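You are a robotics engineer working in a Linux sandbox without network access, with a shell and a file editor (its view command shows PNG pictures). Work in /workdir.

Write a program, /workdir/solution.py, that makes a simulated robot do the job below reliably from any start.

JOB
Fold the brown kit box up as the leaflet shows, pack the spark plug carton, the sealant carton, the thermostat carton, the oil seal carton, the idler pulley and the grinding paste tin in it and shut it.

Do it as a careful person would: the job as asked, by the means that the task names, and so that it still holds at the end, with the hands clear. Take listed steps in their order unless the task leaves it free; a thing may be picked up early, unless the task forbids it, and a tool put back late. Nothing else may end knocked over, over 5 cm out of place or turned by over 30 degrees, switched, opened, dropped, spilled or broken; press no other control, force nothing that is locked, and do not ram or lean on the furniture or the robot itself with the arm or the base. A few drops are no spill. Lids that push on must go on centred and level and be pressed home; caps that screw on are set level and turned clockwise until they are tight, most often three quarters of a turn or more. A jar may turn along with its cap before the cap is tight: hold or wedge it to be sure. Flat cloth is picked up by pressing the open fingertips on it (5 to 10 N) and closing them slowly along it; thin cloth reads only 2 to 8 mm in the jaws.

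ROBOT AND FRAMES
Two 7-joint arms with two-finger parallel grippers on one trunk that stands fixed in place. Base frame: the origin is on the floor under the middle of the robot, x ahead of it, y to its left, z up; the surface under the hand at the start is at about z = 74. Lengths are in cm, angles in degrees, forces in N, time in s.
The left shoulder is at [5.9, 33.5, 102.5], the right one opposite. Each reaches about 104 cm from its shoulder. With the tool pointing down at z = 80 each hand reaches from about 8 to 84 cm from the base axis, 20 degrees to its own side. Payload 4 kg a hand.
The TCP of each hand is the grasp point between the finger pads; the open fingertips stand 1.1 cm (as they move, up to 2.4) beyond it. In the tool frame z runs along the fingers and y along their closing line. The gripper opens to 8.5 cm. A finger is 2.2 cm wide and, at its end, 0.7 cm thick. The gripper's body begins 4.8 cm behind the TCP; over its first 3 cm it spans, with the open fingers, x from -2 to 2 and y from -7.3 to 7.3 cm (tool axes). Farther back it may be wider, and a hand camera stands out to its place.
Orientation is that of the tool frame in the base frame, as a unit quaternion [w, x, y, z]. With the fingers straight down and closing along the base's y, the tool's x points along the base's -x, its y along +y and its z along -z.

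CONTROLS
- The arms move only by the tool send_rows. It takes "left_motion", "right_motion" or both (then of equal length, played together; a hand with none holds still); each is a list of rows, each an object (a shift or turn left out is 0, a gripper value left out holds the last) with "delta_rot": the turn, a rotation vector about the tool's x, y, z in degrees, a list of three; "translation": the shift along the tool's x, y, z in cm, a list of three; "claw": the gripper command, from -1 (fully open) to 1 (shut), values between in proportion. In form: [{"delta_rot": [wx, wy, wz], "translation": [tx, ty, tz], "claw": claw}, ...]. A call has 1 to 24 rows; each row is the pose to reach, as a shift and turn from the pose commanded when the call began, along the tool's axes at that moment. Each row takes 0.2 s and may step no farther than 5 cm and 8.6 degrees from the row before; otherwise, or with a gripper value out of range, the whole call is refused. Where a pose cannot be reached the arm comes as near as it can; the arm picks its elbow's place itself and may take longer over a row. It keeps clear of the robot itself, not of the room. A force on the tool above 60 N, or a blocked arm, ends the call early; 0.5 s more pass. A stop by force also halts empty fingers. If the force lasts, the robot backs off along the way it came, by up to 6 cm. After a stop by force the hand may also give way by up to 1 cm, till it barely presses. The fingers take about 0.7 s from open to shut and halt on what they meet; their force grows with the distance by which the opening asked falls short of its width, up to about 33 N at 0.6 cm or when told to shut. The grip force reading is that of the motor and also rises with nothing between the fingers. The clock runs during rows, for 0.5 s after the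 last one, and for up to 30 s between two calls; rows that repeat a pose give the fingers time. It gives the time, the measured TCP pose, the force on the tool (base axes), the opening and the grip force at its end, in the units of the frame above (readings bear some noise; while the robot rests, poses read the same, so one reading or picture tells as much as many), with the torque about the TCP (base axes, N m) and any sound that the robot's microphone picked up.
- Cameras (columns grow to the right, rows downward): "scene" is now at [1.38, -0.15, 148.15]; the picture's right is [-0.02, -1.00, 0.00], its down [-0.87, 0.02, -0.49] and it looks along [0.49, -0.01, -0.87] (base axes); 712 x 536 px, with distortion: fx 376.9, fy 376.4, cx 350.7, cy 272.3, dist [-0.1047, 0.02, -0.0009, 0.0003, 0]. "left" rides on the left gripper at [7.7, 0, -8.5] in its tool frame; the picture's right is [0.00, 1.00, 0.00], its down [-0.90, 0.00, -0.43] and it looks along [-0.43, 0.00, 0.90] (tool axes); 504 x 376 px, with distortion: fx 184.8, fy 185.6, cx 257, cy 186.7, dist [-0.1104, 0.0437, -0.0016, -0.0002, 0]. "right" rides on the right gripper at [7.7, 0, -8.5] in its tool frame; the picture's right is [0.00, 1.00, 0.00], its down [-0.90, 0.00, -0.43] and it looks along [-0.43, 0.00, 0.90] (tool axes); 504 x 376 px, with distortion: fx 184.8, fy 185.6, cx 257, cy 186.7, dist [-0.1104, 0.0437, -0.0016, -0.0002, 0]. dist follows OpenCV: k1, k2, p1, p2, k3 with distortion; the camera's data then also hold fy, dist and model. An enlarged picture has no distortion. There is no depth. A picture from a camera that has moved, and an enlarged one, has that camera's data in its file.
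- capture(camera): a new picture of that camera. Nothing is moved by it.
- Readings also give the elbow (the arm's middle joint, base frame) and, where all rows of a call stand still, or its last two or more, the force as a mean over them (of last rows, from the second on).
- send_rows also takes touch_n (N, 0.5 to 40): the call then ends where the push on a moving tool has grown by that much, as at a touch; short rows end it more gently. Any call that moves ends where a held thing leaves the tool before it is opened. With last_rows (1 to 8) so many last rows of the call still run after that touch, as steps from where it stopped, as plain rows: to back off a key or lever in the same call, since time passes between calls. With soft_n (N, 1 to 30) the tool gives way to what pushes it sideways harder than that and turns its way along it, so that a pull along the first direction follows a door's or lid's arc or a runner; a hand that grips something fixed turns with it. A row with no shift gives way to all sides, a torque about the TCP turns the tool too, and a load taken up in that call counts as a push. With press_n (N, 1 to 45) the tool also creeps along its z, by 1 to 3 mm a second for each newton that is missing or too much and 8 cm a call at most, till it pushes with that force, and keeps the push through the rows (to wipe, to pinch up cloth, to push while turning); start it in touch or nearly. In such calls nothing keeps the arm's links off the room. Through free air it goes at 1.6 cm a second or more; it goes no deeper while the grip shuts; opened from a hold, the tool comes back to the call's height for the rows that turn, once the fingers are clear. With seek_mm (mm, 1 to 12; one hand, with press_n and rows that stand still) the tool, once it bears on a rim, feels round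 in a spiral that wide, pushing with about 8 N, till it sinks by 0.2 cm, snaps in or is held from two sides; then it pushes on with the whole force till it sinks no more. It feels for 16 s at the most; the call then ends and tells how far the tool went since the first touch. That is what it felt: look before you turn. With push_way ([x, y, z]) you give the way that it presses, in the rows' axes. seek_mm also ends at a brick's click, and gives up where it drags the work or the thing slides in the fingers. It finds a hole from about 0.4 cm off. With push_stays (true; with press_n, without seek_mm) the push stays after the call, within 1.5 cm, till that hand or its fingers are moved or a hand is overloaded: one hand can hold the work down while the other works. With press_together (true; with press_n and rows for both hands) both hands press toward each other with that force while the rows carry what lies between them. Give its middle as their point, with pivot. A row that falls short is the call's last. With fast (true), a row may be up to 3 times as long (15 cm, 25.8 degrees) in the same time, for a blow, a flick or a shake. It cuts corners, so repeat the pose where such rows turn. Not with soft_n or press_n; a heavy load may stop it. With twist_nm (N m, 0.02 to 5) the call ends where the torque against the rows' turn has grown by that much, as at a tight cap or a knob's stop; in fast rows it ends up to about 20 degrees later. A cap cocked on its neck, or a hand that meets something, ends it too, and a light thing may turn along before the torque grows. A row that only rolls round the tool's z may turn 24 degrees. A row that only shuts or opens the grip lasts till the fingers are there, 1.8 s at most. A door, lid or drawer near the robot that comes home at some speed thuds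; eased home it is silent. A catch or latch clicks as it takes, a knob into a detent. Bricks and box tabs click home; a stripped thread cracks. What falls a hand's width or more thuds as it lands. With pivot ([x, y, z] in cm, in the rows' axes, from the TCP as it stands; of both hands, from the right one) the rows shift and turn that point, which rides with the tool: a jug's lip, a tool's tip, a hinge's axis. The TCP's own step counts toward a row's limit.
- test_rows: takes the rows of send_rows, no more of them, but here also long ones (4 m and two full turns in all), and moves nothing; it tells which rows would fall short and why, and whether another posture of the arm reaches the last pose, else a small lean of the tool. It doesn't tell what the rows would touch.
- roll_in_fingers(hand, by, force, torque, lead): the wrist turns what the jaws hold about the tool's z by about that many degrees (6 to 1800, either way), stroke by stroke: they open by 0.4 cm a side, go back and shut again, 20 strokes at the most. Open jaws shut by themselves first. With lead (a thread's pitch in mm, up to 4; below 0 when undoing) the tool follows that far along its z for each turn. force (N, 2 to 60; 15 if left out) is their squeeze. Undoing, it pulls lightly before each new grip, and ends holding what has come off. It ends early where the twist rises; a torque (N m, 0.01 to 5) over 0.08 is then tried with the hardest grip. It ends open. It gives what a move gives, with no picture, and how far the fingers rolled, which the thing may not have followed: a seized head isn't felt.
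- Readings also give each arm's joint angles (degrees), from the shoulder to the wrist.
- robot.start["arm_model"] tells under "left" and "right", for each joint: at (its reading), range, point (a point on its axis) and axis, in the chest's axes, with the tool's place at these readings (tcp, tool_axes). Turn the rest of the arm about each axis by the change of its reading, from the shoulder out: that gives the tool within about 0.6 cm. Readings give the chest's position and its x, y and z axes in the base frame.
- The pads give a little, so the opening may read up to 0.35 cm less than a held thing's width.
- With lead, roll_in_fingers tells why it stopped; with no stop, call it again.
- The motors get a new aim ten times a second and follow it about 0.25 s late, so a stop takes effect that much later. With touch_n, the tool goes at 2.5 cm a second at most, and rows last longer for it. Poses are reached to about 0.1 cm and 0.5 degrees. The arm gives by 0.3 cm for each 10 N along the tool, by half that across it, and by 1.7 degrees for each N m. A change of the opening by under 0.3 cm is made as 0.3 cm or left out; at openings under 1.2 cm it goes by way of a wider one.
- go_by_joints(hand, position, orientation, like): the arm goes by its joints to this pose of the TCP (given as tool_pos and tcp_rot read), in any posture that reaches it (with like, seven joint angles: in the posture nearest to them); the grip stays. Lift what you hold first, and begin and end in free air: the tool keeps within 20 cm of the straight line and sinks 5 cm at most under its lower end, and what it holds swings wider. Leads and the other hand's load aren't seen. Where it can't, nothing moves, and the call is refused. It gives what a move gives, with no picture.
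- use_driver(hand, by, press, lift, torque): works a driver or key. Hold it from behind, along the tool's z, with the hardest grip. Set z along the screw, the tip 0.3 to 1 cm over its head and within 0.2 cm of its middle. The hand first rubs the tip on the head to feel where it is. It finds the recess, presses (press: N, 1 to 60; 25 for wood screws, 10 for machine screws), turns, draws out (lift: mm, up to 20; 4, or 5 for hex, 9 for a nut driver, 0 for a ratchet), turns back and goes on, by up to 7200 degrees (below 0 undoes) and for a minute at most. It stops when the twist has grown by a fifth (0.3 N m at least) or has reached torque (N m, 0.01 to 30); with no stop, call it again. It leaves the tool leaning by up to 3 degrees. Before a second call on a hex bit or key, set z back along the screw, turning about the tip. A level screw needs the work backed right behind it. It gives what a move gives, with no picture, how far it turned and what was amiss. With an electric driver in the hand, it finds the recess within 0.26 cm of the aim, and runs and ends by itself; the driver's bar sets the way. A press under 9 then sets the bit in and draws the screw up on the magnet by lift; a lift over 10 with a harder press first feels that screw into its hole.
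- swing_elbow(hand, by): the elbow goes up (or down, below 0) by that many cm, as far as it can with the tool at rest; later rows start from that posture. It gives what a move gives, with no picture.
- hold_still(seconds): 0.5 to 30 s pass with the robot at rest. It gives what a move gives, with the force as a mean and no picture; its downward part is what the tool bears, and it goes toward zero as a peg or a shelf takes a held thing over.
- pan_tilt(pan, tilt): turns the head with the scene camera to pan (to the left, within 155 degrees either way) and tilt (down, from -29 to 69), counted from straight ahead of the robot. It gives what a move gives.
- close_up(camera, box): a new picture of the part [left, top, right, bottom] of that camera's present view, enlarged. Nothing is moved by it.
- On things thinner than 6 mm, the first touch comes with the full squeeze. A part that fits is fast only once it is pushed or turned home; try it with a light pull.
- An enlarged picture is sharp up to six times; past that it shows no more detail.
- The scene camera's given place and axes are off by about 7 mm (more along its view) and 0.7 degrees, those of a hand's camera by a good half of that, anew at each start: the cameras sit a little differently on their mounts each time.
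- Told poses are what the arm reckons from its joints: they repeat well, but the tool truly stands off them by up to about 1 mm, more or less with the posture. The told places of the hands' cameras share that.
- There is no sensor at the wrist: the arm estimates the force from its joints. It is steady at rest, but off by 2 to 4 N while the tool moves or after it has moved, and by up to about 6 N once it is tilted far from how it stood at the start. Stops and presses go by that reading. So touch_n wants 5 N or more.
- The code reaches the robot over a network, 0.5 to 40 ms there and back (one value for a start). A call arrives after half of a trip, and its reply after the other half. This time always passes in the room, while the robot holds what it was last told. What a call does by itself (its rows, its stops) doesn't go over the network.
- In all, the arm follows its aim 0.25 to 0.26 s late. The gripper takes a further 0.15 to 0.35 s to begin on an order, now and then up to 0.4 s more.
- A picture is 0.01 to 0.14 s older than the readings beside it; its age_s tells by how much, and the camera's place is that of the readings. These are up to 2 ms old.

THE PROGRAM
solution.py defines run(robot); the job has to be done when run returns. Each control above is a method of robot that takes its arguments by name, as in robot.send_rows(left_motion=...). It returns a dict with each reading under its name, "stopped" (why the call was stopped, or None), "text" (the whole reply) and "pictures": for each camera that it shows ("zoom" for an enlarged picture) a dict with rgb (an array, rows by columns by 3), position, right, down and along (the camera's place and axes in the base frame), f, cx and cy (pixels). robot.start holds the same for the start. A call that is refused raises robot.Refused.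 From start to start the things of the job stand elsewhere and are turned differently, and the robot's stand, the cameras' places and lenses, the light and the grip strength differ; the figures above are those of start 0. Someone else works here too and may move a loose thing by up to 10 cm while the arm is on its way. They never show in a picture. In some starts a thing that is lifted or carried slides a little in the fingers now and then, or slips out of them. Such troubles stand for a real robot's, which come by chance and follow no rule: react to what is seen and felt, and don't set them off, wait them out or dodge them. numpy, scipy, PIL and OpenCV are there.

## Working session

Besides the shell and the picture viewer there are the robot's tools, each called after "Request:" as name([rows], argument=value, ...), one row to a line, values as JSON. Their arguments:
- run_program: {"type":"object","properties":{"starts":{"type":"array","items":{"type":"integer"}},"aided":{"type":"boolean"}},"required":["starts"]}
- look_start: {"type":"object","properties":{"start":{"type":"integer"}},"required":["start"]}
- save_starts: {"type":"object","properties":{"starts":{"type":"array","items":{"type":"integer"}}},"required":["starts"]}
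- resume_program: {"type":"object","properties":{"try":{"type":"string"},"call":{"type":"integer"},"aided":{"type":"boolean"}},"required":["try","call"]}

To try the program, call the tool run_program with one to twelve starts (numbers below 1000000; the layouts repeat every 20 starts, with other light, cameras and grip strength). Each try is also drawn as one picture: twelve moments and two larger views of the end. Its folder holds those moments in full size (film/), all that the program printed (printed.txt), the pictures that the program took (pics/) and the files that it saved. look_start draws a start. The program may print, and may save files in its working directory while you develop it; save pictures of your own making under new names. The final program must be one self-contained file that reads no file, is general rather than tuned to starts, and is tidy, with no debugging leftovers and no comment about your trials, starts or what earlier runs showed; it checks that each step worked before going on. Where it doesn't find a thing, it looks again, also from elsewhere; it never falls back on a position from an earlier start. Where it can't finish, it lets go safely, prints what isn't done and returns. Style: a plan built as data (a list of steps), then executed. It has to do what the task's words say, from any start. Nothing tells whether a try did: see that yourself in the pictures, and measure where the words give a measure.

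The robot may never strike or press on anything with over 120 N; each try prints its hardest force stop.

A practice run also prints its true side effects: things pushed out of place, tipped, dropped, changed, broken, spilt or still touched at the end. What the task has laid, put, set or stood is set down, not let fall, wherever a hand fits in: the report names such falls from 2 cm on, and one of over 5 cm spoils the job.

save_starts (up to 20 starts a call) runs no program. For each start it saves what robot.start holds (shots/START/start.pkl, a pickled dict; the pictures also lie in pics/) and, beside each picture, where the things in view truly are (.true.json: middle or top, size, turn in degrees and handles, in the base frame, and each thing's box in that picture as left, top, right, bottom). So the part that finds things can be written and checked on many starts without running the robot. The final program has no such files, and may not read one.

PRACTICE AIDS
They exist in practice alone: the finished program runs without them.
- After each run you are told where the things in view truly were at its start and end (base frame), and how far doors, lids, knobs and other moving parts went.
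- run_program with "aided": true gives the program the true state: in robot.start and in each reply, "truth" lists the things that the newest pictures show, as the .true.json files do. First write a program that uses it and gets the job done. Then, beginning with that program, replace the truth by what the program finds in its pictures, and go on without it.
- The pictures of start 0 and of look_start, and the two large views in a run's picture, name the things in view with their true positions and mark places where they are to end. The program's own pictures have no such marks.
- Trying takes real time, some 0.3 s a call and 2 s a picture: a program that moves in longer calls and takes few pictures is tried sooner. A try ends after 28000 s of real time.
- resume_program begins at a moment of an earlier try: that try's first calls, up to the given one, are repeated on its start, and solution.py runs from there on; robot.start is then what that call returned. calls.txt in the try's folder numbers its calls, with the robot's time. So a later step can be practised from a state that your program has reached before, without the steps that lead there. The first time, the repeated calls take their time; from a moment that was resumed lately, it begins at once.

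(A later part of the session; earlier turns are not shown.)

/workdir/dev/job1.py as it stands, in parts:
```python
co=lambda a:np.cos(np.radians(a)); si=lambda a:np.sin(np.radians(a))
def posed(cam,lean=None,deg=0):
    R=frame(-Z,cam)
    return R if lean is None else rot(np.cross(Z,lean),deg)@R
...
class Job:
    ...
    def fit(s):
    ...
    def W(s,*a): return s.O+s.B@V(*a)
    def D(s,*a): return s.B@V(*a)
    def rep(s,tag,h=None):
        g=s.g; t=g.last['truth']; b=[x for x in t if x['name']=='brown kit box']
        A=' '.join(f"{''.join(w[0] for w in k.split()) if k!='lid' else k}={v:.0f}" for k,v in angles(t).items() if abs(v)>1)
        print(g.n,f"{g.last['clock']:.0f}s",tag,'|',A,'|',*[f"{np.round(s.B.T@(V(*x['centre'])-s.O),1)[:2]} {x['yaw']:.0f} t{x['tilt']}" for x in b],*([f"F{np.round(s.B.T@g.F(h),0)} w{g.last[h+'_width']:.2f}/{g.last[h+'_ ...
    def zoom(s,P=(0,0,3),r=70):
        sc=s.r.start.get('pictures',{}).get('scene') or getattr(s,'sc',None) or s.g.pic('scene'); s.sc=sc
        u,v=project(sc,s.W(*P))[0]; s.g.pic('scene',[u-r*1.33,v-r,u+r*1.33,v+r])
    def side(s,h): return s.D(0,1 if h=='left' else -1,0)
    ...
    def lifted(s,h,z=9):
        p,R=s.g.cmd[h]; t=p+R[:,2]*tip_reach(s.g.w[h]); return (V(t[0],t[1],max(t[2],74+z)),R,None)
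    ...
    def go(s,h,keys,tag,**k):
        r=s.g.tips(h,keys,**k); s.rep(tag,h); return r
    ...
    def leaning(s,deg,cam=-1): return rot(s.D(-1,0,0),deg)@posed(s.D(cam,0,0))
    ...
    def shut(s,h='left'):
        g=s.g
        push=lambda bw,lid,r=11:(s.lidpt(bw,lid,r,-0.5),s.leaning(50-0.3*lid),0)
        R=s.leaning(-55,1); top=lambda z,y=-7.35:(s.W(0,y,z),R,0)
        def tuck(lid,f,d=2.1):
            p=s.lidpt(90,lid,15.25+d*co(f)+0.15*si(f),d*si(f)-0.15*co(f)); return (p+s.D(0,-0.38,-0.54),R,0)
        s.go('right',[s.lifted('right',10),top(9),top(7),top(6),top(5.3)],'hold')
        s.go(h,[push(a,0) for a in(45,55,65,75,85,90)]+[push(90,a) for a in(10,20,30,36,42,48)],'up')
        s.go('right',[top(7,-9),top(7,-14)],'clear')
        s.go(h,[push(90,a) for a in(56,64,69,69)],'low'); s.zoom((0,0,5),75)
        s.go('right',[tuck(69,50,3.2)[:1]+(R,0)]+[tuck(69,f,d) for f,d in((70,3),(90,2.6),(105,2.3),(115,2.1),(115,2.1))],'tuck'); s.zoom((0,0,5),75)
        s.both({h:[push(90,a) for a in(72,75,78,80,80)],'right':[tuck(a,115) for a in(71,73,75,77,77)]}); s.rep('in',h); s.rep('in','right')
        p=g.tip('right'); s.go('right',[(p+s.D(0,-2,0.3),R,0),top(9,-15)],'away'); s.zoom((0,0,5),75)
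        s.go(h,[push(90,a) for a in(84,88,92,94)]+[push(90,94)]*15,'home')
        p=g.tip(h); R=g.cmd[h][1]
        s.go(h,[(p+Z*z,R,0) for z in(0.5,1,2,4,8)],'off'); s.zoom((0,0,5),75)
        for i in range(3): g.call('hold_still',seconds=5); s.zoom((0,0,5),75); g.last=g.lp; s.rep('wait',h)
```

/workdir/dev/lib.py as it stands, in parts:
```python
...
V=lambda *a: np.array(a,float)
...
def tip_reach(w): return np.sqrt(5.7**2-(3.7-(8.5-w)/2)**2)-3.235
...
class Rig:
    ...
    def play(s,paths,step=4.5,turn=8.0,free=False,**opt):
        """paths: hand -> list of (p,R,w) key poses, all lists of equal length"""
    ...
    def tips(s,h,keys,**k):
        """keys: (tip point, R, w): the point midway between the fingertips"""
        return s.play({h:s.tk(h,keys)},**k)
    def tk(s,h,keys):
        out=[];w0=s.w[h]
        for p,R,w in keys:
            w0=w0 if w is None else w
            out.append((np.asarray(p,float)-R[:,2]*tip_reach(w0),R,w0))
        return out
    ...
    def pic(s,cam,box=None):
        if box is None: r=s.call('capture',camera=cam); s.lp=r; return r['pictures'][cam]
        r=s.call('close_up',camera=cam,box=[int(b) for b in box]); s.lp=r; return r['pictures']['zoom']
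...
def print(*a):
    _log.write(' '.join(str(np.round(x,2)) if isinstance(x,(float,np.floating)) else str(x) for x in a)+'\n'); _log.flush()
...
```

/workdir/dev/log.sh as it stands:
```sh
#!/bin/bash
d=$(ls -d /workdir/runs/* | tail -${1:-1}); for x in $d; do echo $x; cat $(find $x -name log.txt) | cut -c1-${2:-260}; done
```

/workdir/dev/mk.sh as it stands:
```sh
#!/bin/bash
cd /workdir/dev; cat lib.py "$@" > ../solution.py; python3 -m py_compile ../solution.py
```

```bash
cd /workdir; ls runs/001*/pics runs/002*/pics | head -40; ls runs/051_start8 runs/051_start8/pics; dev/log.sh 1 220 | tail -40
```

```text
runs/002_start0/pics:
000_left.json
000_left.png
000_right.json
000_right.png
000_scene.json
000_scene.png
001_zoom.json
001_zoom.png
002_zoom.json
002_zoom.png
003_zoom.json
003_zoom.png
004_zoom.json
004_zoom.png
005_zoom.json
005_zoom.png
006_zoom.json
006_zoom.png
007_zoom.json
007_zoom.png
runs/051_start8:
calls.txt
film
film.png
log.txt
pics
printed.txt
solution.py

runs/051_start8/pics:
131_scene.json
131_scene.png
132_zoom.json
132_zoom.png
140_zoom.json
140_zoom.png
142_zoom.json
142_zoom.png
145_zoom.json
145_zoom.png
148_zoom.json
148_zoom.png
151_zoom.json
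151_zoom.png
/workdir/runs/051_start8
  GAP 1.6 row 7 of 26
6 222s over | llw=162 rlw=87 lf=40 rbe=88 lbe=88 rs=91 | [0.1 0.1] -7 t0 F[1. 1. 3.] w0.00/26 tip[-7.4 22.8  1.2]
7 223s rest | rlw=87 llw=95 lf=40 rbe=88 lbe=88 rs=91 | [0.1 0.1] -7 t0 F[ 0.  1. -1.] w0.00/26 tip[-12.4  22.9   6.2]
  GAP 1.6 row 7 of 26
11 234s over | rlw=162 llw=95 lf=40 lbe=88 rbe=88 ls=90 | [0. 0.] -7 t0 F[ 1. -1.  3.] w0.00/26 tip[ 7.5 22.8  1.3]
12 236s rest | llw=95 rlw=95 lf=40 lbe=88 rbe=88 ls=90 | [0. 0.] -7 t0 F[ 1.  1. -1.] w0.00/26 tip[12.4 22.8  6.2]
15 247s lid up | llw=89 iw=93 bw=70 rs=91 fw=90 wt=86 rbe=89 lid=-8 | [0.1 0.1] -7 t0 F[ 5.  4. -9.] w0.29/28 tip[-10.2  11.9  13.5]
17 255s free | lf=40 iw=93 rs=91 fw=90 wt=86 rbe=88 lid=-1 bw=22 | [0.2 0.2] -7 t0 F[1. 0. 1.] w0.00/27 tip[ 0.  27.8  4.1]
20 259s lid 90 | lf=40 lid=8 bw=87 iw=93 rs=91 fw=90 wt=86 rbe=90 | [0.2 0.2] -7 t0 F[ 0.  0. -1.] w0.00/27 tip[-0.1  7.9 17.8]
21 262s lid rest | lf=40 iw=93 rs=91 fw=90 wt=86 rbe=88 bw=42 | [0.2 0.2] -7 t0 F[ 0. -0.  0.] w0.00/27 tip[-0.  22.  10.5]
22 266s hold | wt=86 lf=40 fw=90 iw=93 lfe=90 llw=89 rlw=95 | [-0.1 -0.3] -7 t0 F[-4. -1. 16.] w0.00/27 tip[-0.1 -7.4  6. ]
23 269s up | wt=86 fw=90 lid=43 iw=93 lf=40 lfe=90 rlw=95 llw=89 | [-0.1 -0.3] -7 t0 F[2. 0. 1.] w0.00/26 tip[ 0.   0.2 13.6]
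24 270s clear | lid=21 wt=86 lf=40 iw=93 fw=90 lfe=90 llw=89 rlw=95 | [ -0.1 -12.8] -9 t0 F[-1.  0. -1.] w0.00/26 tip[ -0.  -14.    6.8]
25 272s low | lid=25 wt=86 iw=93 fw=90 bw=67 lf=40 llw=89 lfe=90 | [ -0.1 -13. ] -9 t0 F[-0.  1.  0.] w0.00/27 tip[-0.1 -2.  10.2]
27 274s tuck | lid=25 bw=67 lf=40 lbe=88 llw=89 rbe=89 rlw=95 wt=86 | [ -0.1 -13. ] -9 t0 F[-2. -1.  0.] w0.00/26 tip[ 0.  -6.5  8. ]
29 276s in | lid=25 bw=70 lbe=88 rbe=89 llw=89 rlw=95 ls=90 wt=86 | [ -0.  -13.1] -9 t0 F[1. 1. 0.] w0.00/26 tip[-0.1 -2.7  8.2]
29 276s in | lid=25 bw=70 lbe=88 rbe=89 llw=89 rlw=95 ls=90 wt=86 | [ -0.  -13.1] -9 t0 F[-1.  0.  1.] w0.00/26 tip[-0.  -6.9  6. ]
30 277s away | lid=25 wt=86 iw=93 bw=70 fw=90 llw=89 lbe=88 lfe=90 | [ -0.  -13.1] -9 t0 F[-1.  0.  0.] w0.00/27 tip[ -0.  -15.1   8.8]
32 281s home | bw=73 lid=26 wt=86 iw=93 fw=90 lbe=89 rbe=89 lfe=90 | [  0.  -13.5] -10 t0 F[0. 1. 1.] w0.00/27 tip[-0.1 -3.   5.6]
33 283s off | lid=24 wt=86 lf=40 iw=93 llw=89 fw=90 lfe=90 ls=90 | [  0.7 -15. ] -16 t0 F[ 1.  0. -1.] w0.00/27 tip[-0.2 -3.  14. ]ls: cannot access 'runs/001*/pics': No such file or directory
```

```bash
cd /workdir; python3 dev/show.py r002 c2 w700 1:4; cp pics/t.png pics/t1.png; python3 dev/show.py r051 c3 w500 132:151; cat runs/051_start8/calls.txt | head -5
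```

```text
/workdir/runs/002_start0 4
/workdir/runs/051_start8 6
1 11.6 s go_by_joints
2 21.3 s go_by_joints
3 24.0 s send_rows
4 28.1 s send_rows
5 30.7 s send_rows
```

View /workdir/pics/t1.png

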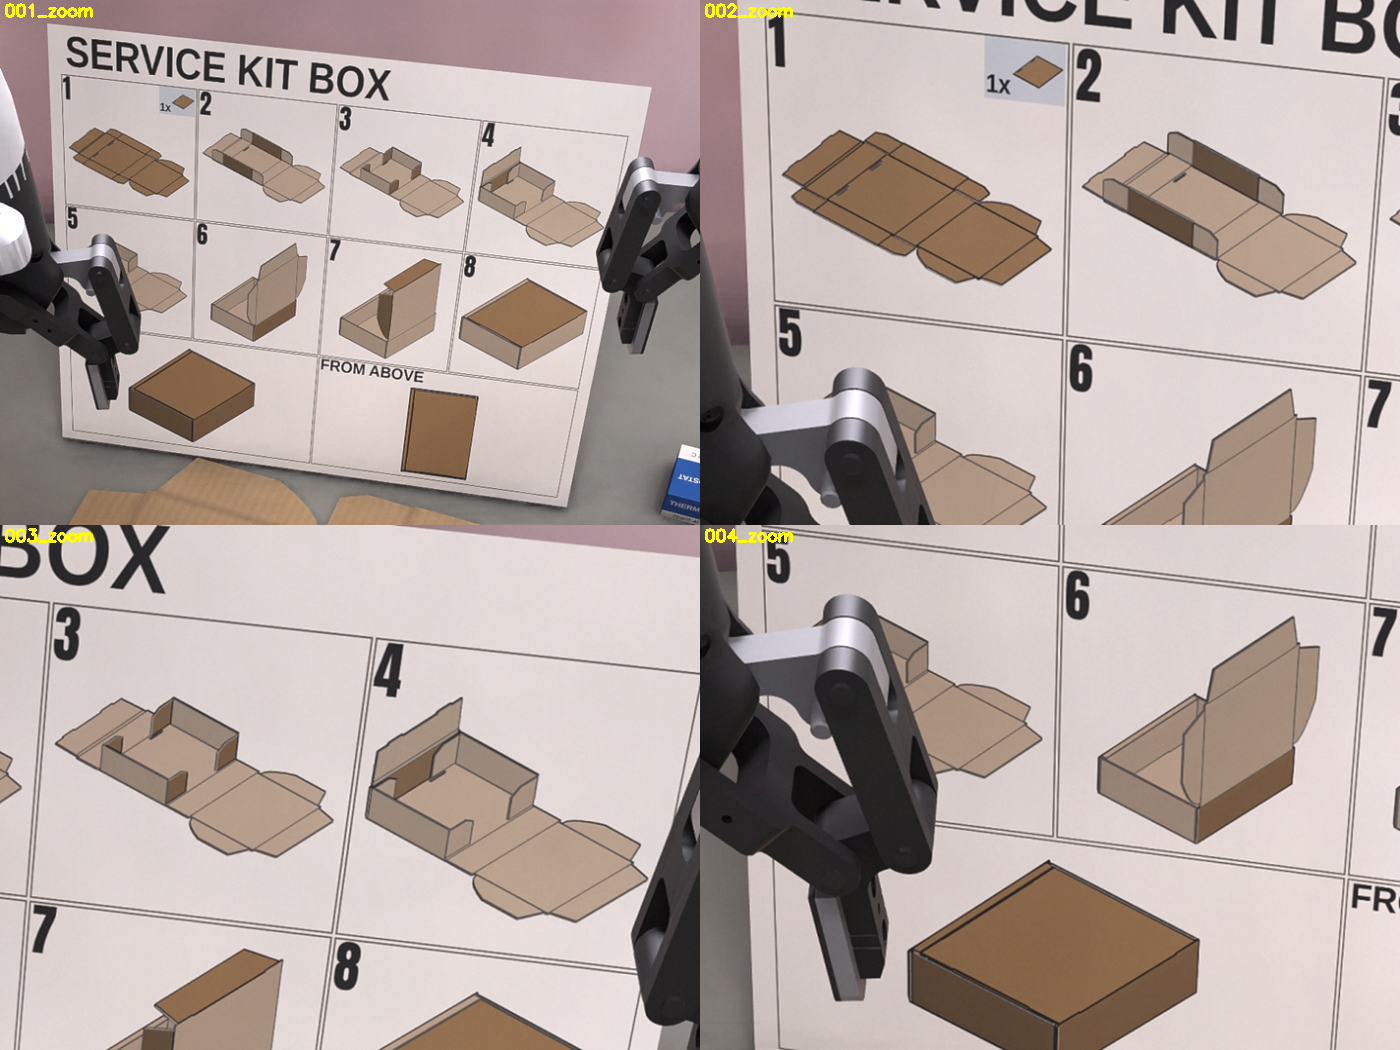

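View /workdir/pics/t.png

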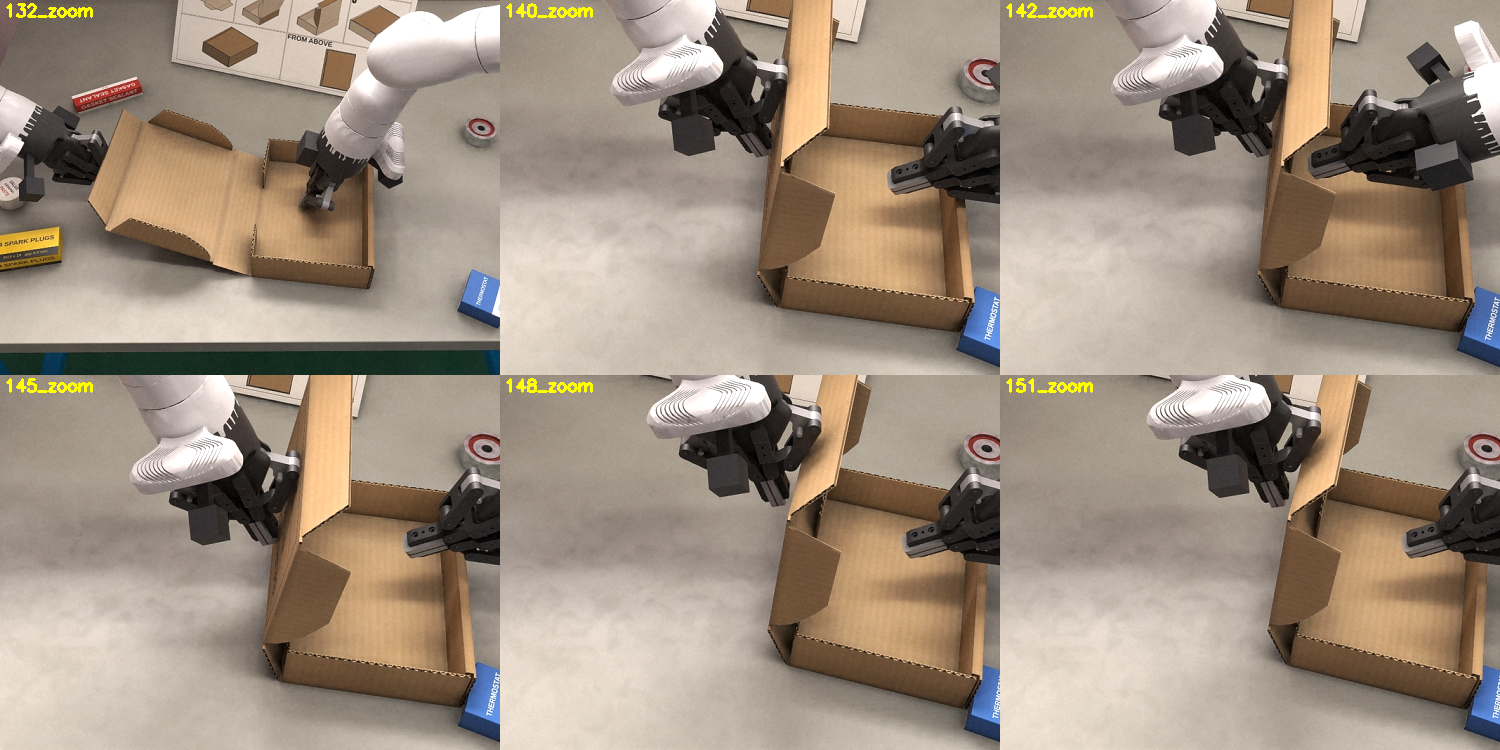

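```bash
cd /workdir/dev; cat pack.py; cat fake.py
```

```text
import numpy as np, itertools, sys, time
from scipy.optimize import minimize
rng=np.random.default_rng(int(sys.argv[1]))
IT={'S':(8.8,4.6,0),'L':(11.8,2.8,0),'T':(5.4,5.4,0),'O':(4.8,4.8,0),'P':(5.2,5.2,1),'G':(4.6,4.6,1)}
N=list(IT)
def shape(n,ax):  # half x, half y, radius ; ax: 0 closing along x, 1 along y
    a,b,r=IT[n]
    if r: return 0,0,a/2
    return (b/2,a/2,0) if ax==0 else (a/2,b/2,0)
def dist(c1,s1,c2,s2):
    d=np.abs(c1-c2)-np.array(s1[:2])-np.array(s2[:2])
    return (np.hypot(*np.maximum(d,0)) if d.max()>0 else d.max())-s1[2]-s2[2]
def cons(v,order,ax):
    C=v[:12].reshape(6,2); out=[]
    for k,i in enumerate(order):
        s=shape(N[i],ax[i]); c=C[i]; hx,hy=s[0]+s[2],s[1]+s[2]
        out+=[9.9-c[0]-hx,9.9+c[0]-hx,c[1]-hy+6.9,7.7-c[1]-hy]
        w=IT[N[i]][1]/2; e=np.eye(2)[ax[i]]; fs=(0.62,1.1,0) if ax[i]==0 else (1.1,0.62,0)
        if ax[i]==0: out+=[10.5-c[0]-w-1.65,10.5+c[0]-w-1.65]
        else: out+=[c[1]-w-1.65+7.33,7.67+0.0-c[1]-w-1.65+(1.5 if N[i]=='L' else 0)]
        if N[i]=='L' and ax[i]==1: out+=[3.6-c[0],3.6+c[0]]
        for j in order[:k]:
            t=shape(N[j],ax[j]); out.append(dist(c,s,C[j],t))
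            for sg in(-1,1): out.append(dist(c+sg*e*(w+0.62),fs,C[j],t))
    return np.array(out)-v[12]
best=[]; t0=time.time()
def solve(order,ax,v):
    r=minimize(lambda v:-v[12],v,jac=lambda v:-np.eye(13)[12],constraints={'type':'ineq','fun':cons,'args':(order,ax)},method='SLSQP',options={'maxiter':40})
    v=r.x.copy(); v[12]=0; v[12]=cons(v,order,ax).min(); return v
while time.time()-t0<240:
    order=list(rng.permutation(6)); ax=rng.integers(0,2,6)
    v=solve(order,ax,np.r_[(rng.uniform(-1,1,(6,2))*[7,4]).ravel(),-3])
    if v[12]>-0.5:
        for it in range(25):
            o2=list(order); a2=ax.copy(); v2=v.copy(); m=rng.integers(3)
            if m==0: i=o2.pop(rng.integers(6)); o2.insert(rng.integers(6),i)
            elif m==1: a2[rng.integers(2,6)]^=1
            else: i,j=rng.choice(np.arange(2,6),2,replace=False); C=v2[:12].reshape(6,2); C[[i,j]]=C[[j,i]]
            v2=solve(o2,a2,v2)
            if v2[12]>=v[12]-1e-3: order,ax,v=o2,a2,v2
        best.append((v[12],order,ax,v))
best.sort(key=lambda b:-b[0])
for c,order,ax,v in best[:5]: print(round(c,2),' '.join(f"{N[i]}{'xy'[ax[i]]}({v[2*i]:.2f},{v[2*i+1]:.2f})" for i in order))
# dry run of solution.py on a robot that only follows its rows
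import sys,pickle,json,runpy,os,numpy as np
from scipy.spatial.transform import Rotation as Rot
n=int(sys.argv[1]) if len(sys.argv)>1 else 8
class Fake:
    class Refused(Exception): pass
    def __init__(s):
        s.start=pickle.load(open(f'/workdir/shots/{n}/start.pkl','rb'))
        t=json.load(open(f'/workdir/shots/{n}/pics/000_scene.true.json')); s.start['truth']=t if isinstance(t,list) else t['things']
        s.s=dict(s.start)
    def out(s): return dict(s.s)
    def go_by_joints(s,hand,position,orientation,like): s.s[hand+'_tool_pos']=position; s.s[hand+'_tcp_rot']=orientation; s.s['clock']+=11; return s.out()
    def send_rows(s,**k):
        for h in('left','right'):
            if h+'_motion' in k:
                rows=k[h+'_motion']; assert 1<=len(rows)<=24
                pt,pr=np.zeros(3),Rot.identity()
                for r in rows:
                    t=np.array(r.get('translation',[0,0,0]));q=Rot.from_rotvec(np.radians(r.get('delta_rot',[0,0,0])))
                    m=3 if k.get('fast') else 1
                    assert np.linalg.norm(t-pt)<=5*m and np.degrees((pr.inv()*q).magnitude())<=8.6*m,(t,pt); pt,pr=t,q
                    if 'claw' in r: s.s[h+'_width']=(1-r['claw'])*4.25
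                q=s.s[h+'_tcp_rot']; R=Rot.from_quat([*q[1:],q[0]])
                s.s[h+'_tool_pos']=(np.array(s.s[h+'_tool_pos'])+R.apply(pt)).tolist(); x=(R*pr).as_quat(); s.s[h+'_tcp_rot']=[x[3],*x[:3]]
        s.s['clock']+=0.5+0.2*len(rows); return s.out()
    def capture(s,camera): return s.out()
    def close_up(s,camera,box): r=s.out(); r['pictures']={'zoom':s.start['pictures'][camera]}; return r
    def hold_still(s,seconds): s.s['clock']+=seconds; return s.out()
os.makedirs('/tmp/fake',exist_ok=True); os.chdir('/tmp/fake')
try: runpy.run_path('/workdir/solution.py')['run'](Fake())
finally: print(''.join(l[:110].rstrip('\n')+'\n' for l in open('log.txt') if 'GAP' in l or len(sys.argv)>2 or True))
```

```bash
cd /workdir/dev; sed -e "s/^N=list(IT)/[IT.pop(k) for k in sys.argv[2]]; N=list(IT); n=len(N)/" -e "s/v\[:12\]/v[:2*n]/g; s/v2\[:12\]/v2[:2*n]/g; s/reshape(6,2)/reshape(n,2)/g; s/v\[12\]/v[-1]/g; s/v2\[12\]/v2[-1]/g; s/np.eye(13)\[12\]/np.eye(2*n+1)[-1]/; s/permutation(6)/permutation(n)/; s/integers(0,2,6)/integers(0,2,n)/; s/(6,2))/(n,2))/; s/integers(6)/integers(n)/g; s/integers(2,6)/integers(n)/; s/arange(2,6)/arange(n)/; s/<240/<70/" pack.py > pack2.py; (python3 pack2.py 1 O > /tmp/a.txt &  python3 pack2.py 1 L > /tmp/b.txt; wait); cat /tmp/a.txt; echo; cat /tmp/b.txt
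```

```text
0.81 Py(6.09,2.03) Ly(-2.79,5.31) Gx(5.74,-3.79) Sx(-0.58,-1.30) Ty(-6.39,-1.72)
0.77 Ly(2.83,4.85) Py(-6.41,2.65) Tx(-5.38,-3.43) Sx(5.78,-1.73) Gy(0.40,-2.61)
0.73 Gy(0.58,0.37) Ty(6.47,2.59) Ly(-2.87,5.39) Sx(-5.82,-1.77) Px(5.52,-3.57)
0.73 Ty(-6.47,2.58) Gy(-0.48,0.71) Px(-4.15,-3.57) Ly(2.87,5.39) Sx(5.81,-1.76)
0.65 Py(5.73,-2.33) Gx(5.90,4.56) Ly(-2.95,5.47) Sx(-5.90,-1.85) Ty(-0.22,-0.52)

0.77 Ox(0.30,4.11) Ty(-6.43,2.55) Px(-5.48,-3.53) Sx(5.78,-0.59) Gy(0.40,-2.61)
0.77 Gx(-5.78,-3.68) Px(3.18,4.33) Ty(6.43,-2.21) Oy(0.57,-2.51) Sy(-4.58,2.95)
0.77 Px(5.30,4.33) Oy(-0.57,2.85) Ty(-6.43,2.55) Gx(-2.85,-3.18) Sy(4.62,-2.61)
0.77 Sx(5.78,2.53) Gx(-5.78,4.59) Ty(0.01,2.47) Ox(0.32,-3.73) Py(-6.17,-2.31)
0.77 Gx(5.78,2.33) Px(-5.48,4.29) Oy(0.32,2.85) Sy(-4.73,-2.61) Tx(4.89,-3.43)
```

```bash
cd /workdir/dev; cat > pack3.py <<'E'
import numpy as np, sys, time
from scipy.optimize import minimize
rng=np.random.default_rng(int(sys.argv[1]))
IT={'S':(8.8,4.6,0),'L':(11.8,2.8,0),'T':(5.4,5.4,0),'O':(4.8,4.8,0),'P':(5.2,5.2,1),'G':(4.6,4.6,1)}
N=list(IT); import math
def shape(n,ax):
    a,b,r=IT[n]
    if r: return 0,0,a/2
    return (b/2,a/2,0) if ax==0 else (a/2,b/2,0)
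def dist(x1,y1,s1,x2,y2,s2):
    dx=abs(x1-x2)-s1[0]-s2[0]; dy=abs(y1-y2)-s1[1]-s2[1]
    return (math.hypot(dx,dy) if dx>0 and dy>0 else max(dx,dy))-s1[2]-s2[2]
E0=0.25
def cons(v,order,ax):
    C=v[:12].reshape(6,2).tolist(); D=v[12:24].reshape(6,2).tolist(); out=[]; m=v[-1]
    for k,i in enumerate(order):
        s=shape(N[i],ax[i]); hx,hy=s[0]+s[2],s[1]+s[2]; w=IT[N[i]][1]/2; fs=(0.62,1.1,0) if ax[i]==0 else (1.1,0.62,0)
        x,y=C[i]; out+=[9.6-x-hx,9.6+x-hx,y-hy+6.6,7.3-y-hy,5.8-y]
        out+=[6.25-(x-D[i][0])**2-(y-D[i][1])**2]
        for (x,y),c,op in((C[i],E0,0.35),(D[i],m,0)):
            if op==0: out+=[10.5-x-hx-c,10.5+x-hx-c,y-hy+7.33-c,7.67-y-hy-c]
            if ax[i]==0: out+=[10.5-x-w-1.25-op-c,10.5+x-w-1.25-op-c]
            else: out+=[y-w-1.25-op+7.33-c,7.67-y-w-1.25-op-c+(1.5 if N[i]=='L' else 0)]
            if N[i]=='L' and ax[i]==1: out+=[3.7-x-c,3.7+x-c]
            for j in order[:k]:
                t=shape(N[j],ax[j]); out.append(dist(x,y,s,*C[j],t)-c)
                for sg in(-1,1):
                    o=sg*(w+0.62+op); out.append(dist(x+o*(ax[i]==0),y+o*(ax[i]==1),fs,*C[j],t)-c+(0.25 if op else 0))
    return np.array(out)
best=[]; t0=time.time()
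def solve(order,ax,v):
    r=minimize(lambda v:-v[-1],v,jac=lambda v:-np.eye(25)[-1],constraints={'type':'ineq','fun':cons,'args':(order,ax)},method='SLSQP',options={'maxiter':40})
    v=r.x.copy(); e=cons(v,order,ax).min()
    if e<-0.02: v[-1]=min(v[-1],0)+e
    return v
while time.time()-t0<200:
    order=list(rng.permutation(6)); ax=rng.integers(0,2,6); ax[1]=1; c=(rng.uniform(-1,1,(6,2))*[7,4]); c[1]=(rng.uniform(-3,3),5.5); c=c.ravel()
    v=solve(order,ax,np.r_[c,c,-3])
    if v[-1]>0.0:
        for it in range(25):
            o2=list(order); a2=ax.copy(); v2=v.copy(); m=rng.integers(3)
            if m==0: i=o2.pop(rng.integers(6)); o2.insert(rng.integers(6),i)
            elif m==1: a2[rng.integers(2,6)]^=1
            else:
                i,j=rng.choice(np.arange(2,6),2,replace=False)
                for C in(v2[:12].reshape(6,2),v2[12:24].reshape(6,2)): C[[i,j]]=C[[j,i]]
            v2=solve(o2,a2,v2)
            if v2[-1]>=v[-1]-1e-3: order,ax,v=o2,a2,v2
        best.append((v[-1],order,ax,v))
best.sort(key=lambda b:-b[0])
for c,order,ax,v in best[:5]: print(round(c,2),' '.join(f"{N[i]}{'xy'[ax[i]]}({v[12+2*i]:.1f},{v[13+2*i]:.1f}>{v[2*i]:.1f},{v[2*i+1]:.1f})" for i in order))
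E
(OMP_NUM_THREADS=1 python3 pack3.py 1 > /tmp/a.txt &  OMP_NUM_THREADS=1 python3 pack3.py 2 > /tmp/b.txt; wait); cat /tmp/a.txt; echo; cat /tmp/b.txt
```

```text
0.59 Ox(3.3,-3.1>1.1,-4.2) Tx(-5.8,-2.8>-6.0,-3.6) Sx(6.4,0.3>6.3,-0.7) Gy(-6.4,3.5>-7.3,3.5) Px(-0.6,1.4>-1.2,1.1) Ly(2.4,5.7>2.9,5.8)
0.52 Px(-2.5,-4.2>-2.6,-4.0) Sx(6.4,2.8>6.3,2.9) Gy(0.4,2.0>0.8,1.1) Ty(-6.0,2.7>-6.9,1.1) Ox(4.5,-4.4>4.4,-4.2) Ly(-2.6,5.8>-2.2,5.8)
0.5 Sx(-4.5,-2.2>-6.3,-2.2) Gx(-3.2,4.9>-5.7,5.0) Ox(3.0,-4.3>4.8,-4.2) Ly(3.0,5.8>2.7,5.8) Ty(-0.8,-0.0>-0.9,0.1) Px(6.1,1.3>6.0,1.3)
```

```bash
cd /workdir/dev; cat > e15.py <<'E'
ITEMS={'S':('spark plug carton',4.6,2.4),'L':('sealant carton',2.8,2.2),'T':('thermostat carton',5.4,2.8),'O':('oil seal carton',4.8,1.8),'P':('idler pulley',5.2,2.4),'G':('grinding paste tin',4.6,2.5)}
def pack(s,k,h,ax,path,off=0,dz=0.9):
    g=s.g; name,w,ht=ITEMS[k]; t=[x for x in s.T if x['name']==name][0]; c=V(*t['centre'][:2],74)
    cam=s.side(h) if ax=='x' else s.D(-1,0,0)
    R1=posed(cam); a=np.degrees(np.arctan2(cam[1],cam[0]))
    per={'S':180,'L':180,'T':90,'O':90}.get(k); 
    if per: a=a+(t['yaw']-a+per/2)%per-per/2
    R0=posed(V(co(a),si(a),0)); c=c+R0[:,0]*off
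    tcp=lambda p,R,ww:(p+Z*(dz+tip_reach(w)),R,ww); wo=min(8.5,w+2.6)
    g.play({h:g.tk(h,[s.lifted(h,20)])+[tcp(c+Z*20,R0,wo),tcp(c+Z*3,R0,wo),tcp(c,R0,wo)]+[tcp(c,R0,0)]*5}); s.rep('grip '+k,h)
    P=lambda p,z:s.W(*p,z)+R1[:,0]*off
    g.play({h:[tcp(c+Z*3,R0,0),tcp(c+Z*20,R0,0),tcp(P(path[0],20),R1,0),tcp(P(path[0],4),R1,0),tcp(P(path[0],1.5),R1,0),tcp(P(path[0],0.55),R1,0)]}); s.rep('down '+k,h)
    g.play({h:[tcp(P(p,0.55),R1,0) for p in path]+[tcp(P(path[-1],0.3),R1,0)]+[tcp(P(path[-1],0.3),R1,w+0.7)]*4},step=1.0); s.rep('set '+k,h)
    g.play({h:[tcp(P(path[-1],3),R1,w+0.7),tcp(P(path[-1],20),R1,w+0.7),tcp(s.W(0,0,20)+s.side(h)*24,R1,w+0.7)]}); s.fit()
    g.pic('scene'); print(*[(x['name'][:5],np.round(s.B.T@(V(*x['centre'])-s.O),1),x['tilt']) for x in g.lp['truth'] if x['name'] in [v[0] for v in ITEMS.values()] and np.linalg.norm(V(*x['centre'])-s.O)<15])
def run(robot):
    s=j=Job(robot); g=j.g
    g.tips('left',[(s.W(0,26,12),s.leaning(40),0),(s.W(0,28,24),s.leaning(0),0)])
    R=posed(s.side('right'))
    g.tips('right',[s.lifted('right',5),(s.W(4,0,4),R,0),(s.W(6,0,1.3),R,0)])
    for x in(7.6,8.0,8.4,8.8,9.2,9.6): s.go('right',[(s.W(x,0,1.3),R,0)],x)
    g.tips('right',[(s.W(5,0,1.3),R,0),(s.W(5,0,20),R,0),(s.W(0,-24,20),R,0)]); s.fit()
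    g.pic('scene'); s.T=g.lp['truth']
    s.T=s.T+[dict(name='sealant carton',centre=[82.1,26.1,75.1],yaw=116.0),dict(name='grinding paste tin',centre=[60.2,37,75],yaw=0),dict(name='spark plug carton',centre=[50.3,32,75],yaw=-80),dict(name='idler pulley',centre=[72.9,-37.5,75],yaw=0)]
    pack(s,'S','left','x',[(4.5,-1),(6.3,-2.3)])
    pack(s,'P','right','x',[(0.3,3.9),(1.5,4.75),(6.1,4.75)])
    pack(s,'L','left','y',[(-2.6,3.5),(-3.4,4.5),(-3.4,5.8)],off=-1.2)
    pack(s,'T','right','x',[(-4,-2),(-6.1,-3.9)])
    pack(s,'G','left','x',[(-0.5,1.1),(-2,1.6),(-6.4,1.6)])
    pack(s,'O','right','y',[(0.3,-1.4)],dz=0.5)
    s.zoom((0,0,3),70)
    g.tips('left',[(s.W(0,28,24),s.leaning(0),0),(s.W(0,28,14),s.leaning(40),0),(s.W(0,24,8),s.leaning(50),0)])
    g.tips('right',[(s.W(0,-16,14),s.leaning(-55,1),0)])
    s.shut()
E
sed -i "s/s.zoom((0,0,5),75); g.last=g.lp; s.rep('wait',h)/s.zoom((0,0,5),75); s.rep('wait',h)/" job1.py; ./mk.sh job1.py e15.py; python3 fake.py 8 2>&1 | grep -i -e gap -e error
```

```text
(no output)
```

Request:
resume_program(try="051_start8", call=96, aided=true)

```text
start 8: the program crashed; ended at 310 s after 26 calls; force stops 0; side effects: kit plugs was dropped, not set down; kit pulley was dropped, not set down; spark plug carton was let fall 20 cm into its place; idler pulley was let fall 19 cm into its place; picture: runs/052_start8/film.png
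truly, at the start (base frame, cm): brown kit box middle [57.3, -7.8, 74.1], turned -12.0 degrees; spark plug carton middle [50.3, 32.0, 75.2], turned -80.0 degrees; brown kit box inside top [57.3, -7.6, 74.3], turned -12.0 degrees; sealant carton middle [82.1, 26.1, 75.1], turned 116.0 degrees; thermostat carton middle [42.3, -30.4, 75.4], turned -28.0 degrees; oil seal carton middle [47.0, -42.9, 74.9], turned 136.0 degrees; idler pulley middle [72.9, -37.5, 75.2], turned 147.0 degrees; grinding paste tin middle [60.2, 37.0, 75.2], turned -136.0 degrees; brown kit box inner wall middle [53.8, -24.1, 74.1], turned to -0.0 degrees (shut 90.0, open 0.0); brown kit box wall top middle [54.4, -21.3, 74.1], turned to -0.0 degrees (shut 90.0, open 0.0); brown kit box front wall middle [55.0, -18.4, 74.1], turned to -0.0 degrees (shut 90.0, open 0.0); brown kit box right front ear middle [68.1, -21.1, 74.1], turned to -0.0 degrees (shut 90.0, open 0.0); brown kit box left lid wing middle [49.8, 15.8, 74.1], turned to 0.0 degrees (shut 90.0, open 0.0); brown kit box left front ear middle [42.0, -15.5, 74.1], turned to -0.0 degrees (shut 90.0, open 0.0); brown kit box lid middle [61.7, 12.9, 74.1], turned to 0.0 degrees (shut 90.0, open 0.0); brown kit box lid flap middle [63.8, 22.5, 74.1], turned to 0.0 degrees (shut 90.0, open 0.0)
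truly, at the end (base frame, cm): brown kit box middle [57.4, -8.8, 74.1], turned -6.0 degrees; spark plug carton middle [61.3, -8.4, 75.5], turned -96.0 degrees; brown kit box inside top [57.4, -8.7, 74.3], turned -6.0 degrees; sealant carton middle [82.1, 26.1, 75.1], turned 116.0 degrees; thermostat carton middle [42.3, -30.4, 75.4], turned -28.0 degrees; oil seal carton middle [47.0, -42.9, 74.9], turned 136.0 degrees; idler pulley middle [73.8, -17.8, 75.2], turned 14.0 degrees; grinding paste tin middle [60.2, 37.0, 75.2], turned -136.0 degrees; brown kit box wall top middle [56.5, -16.6, 79.5], turned to 85.6 degrees (shut 90.0, open 0.0); brown kit box right back ear middle [65.9, -1.8, 76.7], turned to 88.3 degrees (shut 90.0, open 0.0); brown kit box right side middle [67.9, -10.0, 76.8], turned to 91.1 degrees (shut 90.0, open 0.0); brown kit box inner wall middle [56.5, -16.3, 76.9], turned to 93.6 degrees (shut 90.0, open 0.0); brown kit box front wall middle [56.4, -17.0, 76.8], turned to 89.5 degrees (shut 90.0, open 0.0); brown kit box back wall middle [58.5, 1.5, 75.5], turned to 31.2 degrees (shut 90.0, open 0.0); brown kit box left back ear middle [50.6, -0.1, 76.8], turned to 88.1 degrees (shut 90.0, open 0.0); brown kit box right lid wing middle [69.4, 8.5, 82.7], turned to 95.1 degrees (shut 90.0, open 0.0)
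truly, parts that move: brown kit box inner wall turns from 90 (shut) to 0 (open) degrees: -0 at the start, -0 to 93.6 on the way, 93.6 at the end; brown kit box wall top turns from 90 (shut) to 0 (open) degrees: -0 at the start, -0 to 85.9 on the way, 85.6 at the end; brown kit box front wall turns from 90 (shut) to 0 (open) degrees: -0 at the start, -0 to 89.5 on the way, 89.5 at the end; brown kit box right front ear turns from 90 (shut) to 0 (open) degrees: -0 at the start, -0 to -0 on the way, -0 at the end; brown kit box left lid wing turns from 90 (shut) to 0 (open) degrees: 0 at the start, 0 to 162.1 on the way, 89.1 at the end; brown kit box left front ear turns from 90 (shut) to 0 (open) degrees: -0 at the start, -0 to -0 on the way, -0 at the end; brown kit box lid turns from 90 (shut) to 0 (open) degrees: 0 at the start, -7.9 to 8.4 on the way, -0.6 at the end; brown kit box lid flap turns from 90 (shut) to 0 (open) degrees: 0 at the start, 0 to 84.7 on the way, 40.2 at the end
Traceback (most recent call last):
  File "solution.py", line 333, in run
    pack(s,'T','right','x',[(-4,-2),(-6.1,-3.9)])
    ~~~~^^^^^^^^^^^^^^^^^^^^^^^^^^^^^^^^^^^^^^^^^
  File "solution.py", line 317, in pack
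    g.play({h:[tcp(c+Z*3,R0,0),tcp(c+Z*20,R0,0),tcp(P(path[0],20),R1,0),tcp(P(path[0],4),R1,0),tcp(P(path[0],1.5),R1,0),tcp(P(path[0],0.55),R1,0)]}); s.rep('down '+k,h)
    ~~~~~~^^^^^^^^^^^^^^^^^^^^^^^^^^^^^^^^^^^^^^^^^^^^^^^^^^^^^^^^^^^^^^^^^^^^^^^^^^^^^^^^^^^^^^^^^^^^^^^^^^^^^^^^^^^^^^^^^^^^^^^^^^^^^^^^^^^^^^^^^^
  File "solution.py", line 41, in play
    if min(gaps)<0.9: raise RuntimeError('hands too near')
                      ^^^^^^^^^^^^^^^^^^^^^^^^^^^^^^^^^^^^
RuntimeError: hands too near
```

```bash
cd /workdir; dev/log.sh 1 240
```

```text
/workdir/runs/052_start8
3 267s 7.6 | rs=91 rbe=88 iw=93 wt=86 fw=90 lf=40 bw=34 lbe=88 | [ 0.  -0.1] -7 t0 F[-0.  0.  0.] w0.00/27 tip[ 7.3 -0.3  0.8]
4 268s 8.0 | rs=91 rbe=88 iw=93 wt=86 fw=90 lf=40 bw=33 lbe=88 | [ 0.2 -0.1] -7 t0 F[-1. -1.  2.] w0.00/27 tip[ 7.8 -0.2  1. ]
5 268s 8.4 | rs=91 rbe=88 iw=93 wt=86 fw=90 lf=40 bw=33 lbe=88 | [ 0.5 -0.1] -7 t0 F[-2. -1.  4.] w0.00/27 tip[ 8.2 -0.3  1. ]
6 269s 8.8 | rs=91 rbe=88 iw=93 wt=86 fw=90 bw=32 lf=40 lbe=88 | [ 0.9 -0.1] -7 t0 F[-3. -0.  3.] w0.00/26 tip[ 8.6 -0.3  1. ]
7 270s 9.2 | rs=91 rbe=88 iw=93 wt=86 fw=90 bw=32 lf=40 lbe=88 | [ 1.2 -0.1] -6 t0 F[-3. -1.  4.] w0.00/26 tip[ 9.  -0.2  1. ]
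8 270s 9.6 | rs=91 rbe=88 iw=93 wt=86 fw=90 lf=40 bw=32 lbe=88 | [ 1.3 -0.1] -6 t4 F[-3. -1.  4.] w0.00/26 tip[ 9.4 -0.2  1. ]
11 281s grip S | lf=40 llw=89 wt=86 fw=90 iw=94 rlw=95 bw=31 | [0. 0.] -6 t0 F[ 1.  0. -1.] w4.61/33 tip[-11.5  39.9   0.9]
  TEXT clock: 285.4 left_tool_pos: [61.22, -8.52, 96.96] left_tcp_rot: [0.002, 0.739, 0.674, 0.001] left_ft_force: [0.9, 0.1, -3.2] left_wrist_torque: [-0.01, 0.2, 0.12] left_width: 4.61 left_grip_force: 33.1 left_joint angles: [37.1, 70.4,
12 285s down S | wt=86 rs=91 rbe=88 iw=94 fw=90 rlw=95 bw=31 lbe=88 | [0. 0.] -6 t0 F[ 1.  0. -3.] w4.61/33 tip[ 3.8  0.7 20.8]
  TEXT clock: 286.3 left_tool_pos: [61.3, -8.5, 96.95] left_tcp_rot: [0.003, 0.739, 0.674, 0.001] left_ft_force: [0.3, 0.3, -3.2] left_wrist_torque: [-0.05, 0.13, 0.09] left_width: 4.61 left_grip_force: 32.7 left_joint angles: [37.0, 70.4, 
13 286s set S | wt=86 rs=91 rbe=88 iw=94 fw=90 rlw=95 bw=31 lbe=88 | [0. 0.] -6 t0 F[ 0.  0. -3.] w4.61/33 tip[ 3.9  0.7 20.8]
  TEXT clock: 287.7 left_tool_pos: [61.2, -8.43, 97.83] left_tcp_rot: [0.006, 0.739, 0.674, 0.004] left_ft_force: [0.0, -0.4, -1.7] left_wrist_torque: [0.02, 0.01, 0.08] left_width: 5.38 left_grip_force: 0.0 left_joint angles: [36.7, 69.6, 
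  SOUND ['heard: thud']
('spark', array([3.8, 0.8, 1.5]), 0)
16 293s grip P | wt=86 rs=91 rbe=88 iw=94 fw=90 rlw=95 bw=31 lbe=88 | [0. 0.] -6 t0 F[-2.  0.  2.] w5.18/32 tip[ 18.4 -27.    0.5]
  TEXT clock: 296.1 left_tool_pos: [61.19, -8.47, 97.81] left_tcp_rot: [0.006, 0.739, 0.674, 0.004] left_ft_force: [0.7, 0.7, -1.2] left_wrist_torque: [-0.06, 0.09, 0.07] left_width: 5.38 left_grip_force: 0.0 left_joint angles: [36.7, 69.6,
17 296s down P | wt=86 iw=94 fw=90 rs=91 rbe=88 rlw=95 bw=31 lbe=88 | [0. 0.] -6 t0 F[ 1. -0. -3.] w5.18/32 tip[ 7.4 -8.3 20.5]
18 300s set P | wt=86 rs=91 rbe=88 iw=94 fw=90 rlw=95 bw=31 lbe=88 | [0. 0.] -6 t0 F[-1. -0. -1.] w5.92/0 tip[13.2 -7.3 20.3]
  TEXT clock: 301.8 left_tool_pos: [61.18, -8.45, 97.8] left_tcp_rot: [0.006, 0.739, 0.674, 0.004] left_ft_force: [0.5, 0.6, -1.0] left_wrist_torque: [-0.03, 0.06, 0.1] left_width: 5.38 left_grip_force: 0.1 left_joint angles: [36.6, 69.5, -
('spark', array([3.8, 0.8, 1.5]), 0)
  TEXT clock: 303.2 left_tool_pos: [61.94, -7.93, 97.75] left_tcp_rot: [0.01, 0.733, 0.68, 0.001] left_ft_force: [0.8, 0.3, -0.4] left_wrist_torque: [-0.06, 0.12, 0.06] left_width: 5.38 left_grip_force: 0.1 left_joint angles: [36.1, 69.7, -
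21 303s grip L | wt=86 rs=91 rbe=88 iw=94 rlw=95 fw=90 bw=31 | [0. 0.] -6 t0 F[ 1.  0. -0.] w5.38/0 tip[ 4.5  1.3 21.7]
  TEXT clock: 304.6 left_tool_pos: [61.77, -7.75, 98.66] left_tcp_rot: [0.012, 0.732, 0.681, 0.003] left_ft_force: [0.4, 0.0, 0.1] left_wrist_torque: [-0.06, 0.0, 0.11] left_width: 0.0 left_grip_force: 22.5 left_joint angles: [35.7, 68.8, -
22 305s down L | wt=86 rs=91 rbe=88 iw=94 rlw=95 fw=90 bw=31 | [0. 0.] -6 t0 F[0. 0. 0.] w0.00/22 tip[ 4.3  1.5 22.2]
  TEXT clock: 306.0 left_tool_pos: [62.68, -6.94, 98.62] left_tcp_rot: [0.015, 0.732, 0.681, 0.004] left_ft_force: [0.1, 0.4, -0.1] left_wrist_torque: [-0.08, -0.07, 0.07] left_width: 0.0 left_grip_force: 22.4 left_joint angles: [35.3, 69.1
23 306s set L | wt=86 rs=91 rbe=88 rlw=95 iw=94 fw=90 bw=31 | [0. 0.] -6 t0 F[ 0.  0. -0.] w0.00/22 tip[ 5.1  2.4 22.2]
  TEXT clock: 307.3 left_tool_pos: [62.53, -6.86, 99.48] left_tcp_rot: [0.018, 0.733, 0.68, 0.005] left_ft_force: [0.8, 0.7, -0.5] left_wrist_torque: [-0.04, 0.11, 0.02] left_width: 3.49 left_grip_force: 0.0 left_joint angles: [35.3, 68.4, 
('spark', array([3.8, 0.8, 1.5]), 0)
  stopped 26 stopped in row 9 (left hand): the arm was blocked (hand on the other a
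26 310s grip T | wt=86 rbe=88 rs=91 iw=94 fw=90 bw=31 rlw=95 lbe=88 | [0. 0.] -6 t0 F[1. 3. 3.] w8.00/0 tip[ 0.7 -6.2 16.2]
  GAP 0.4 row 18 of 22
```

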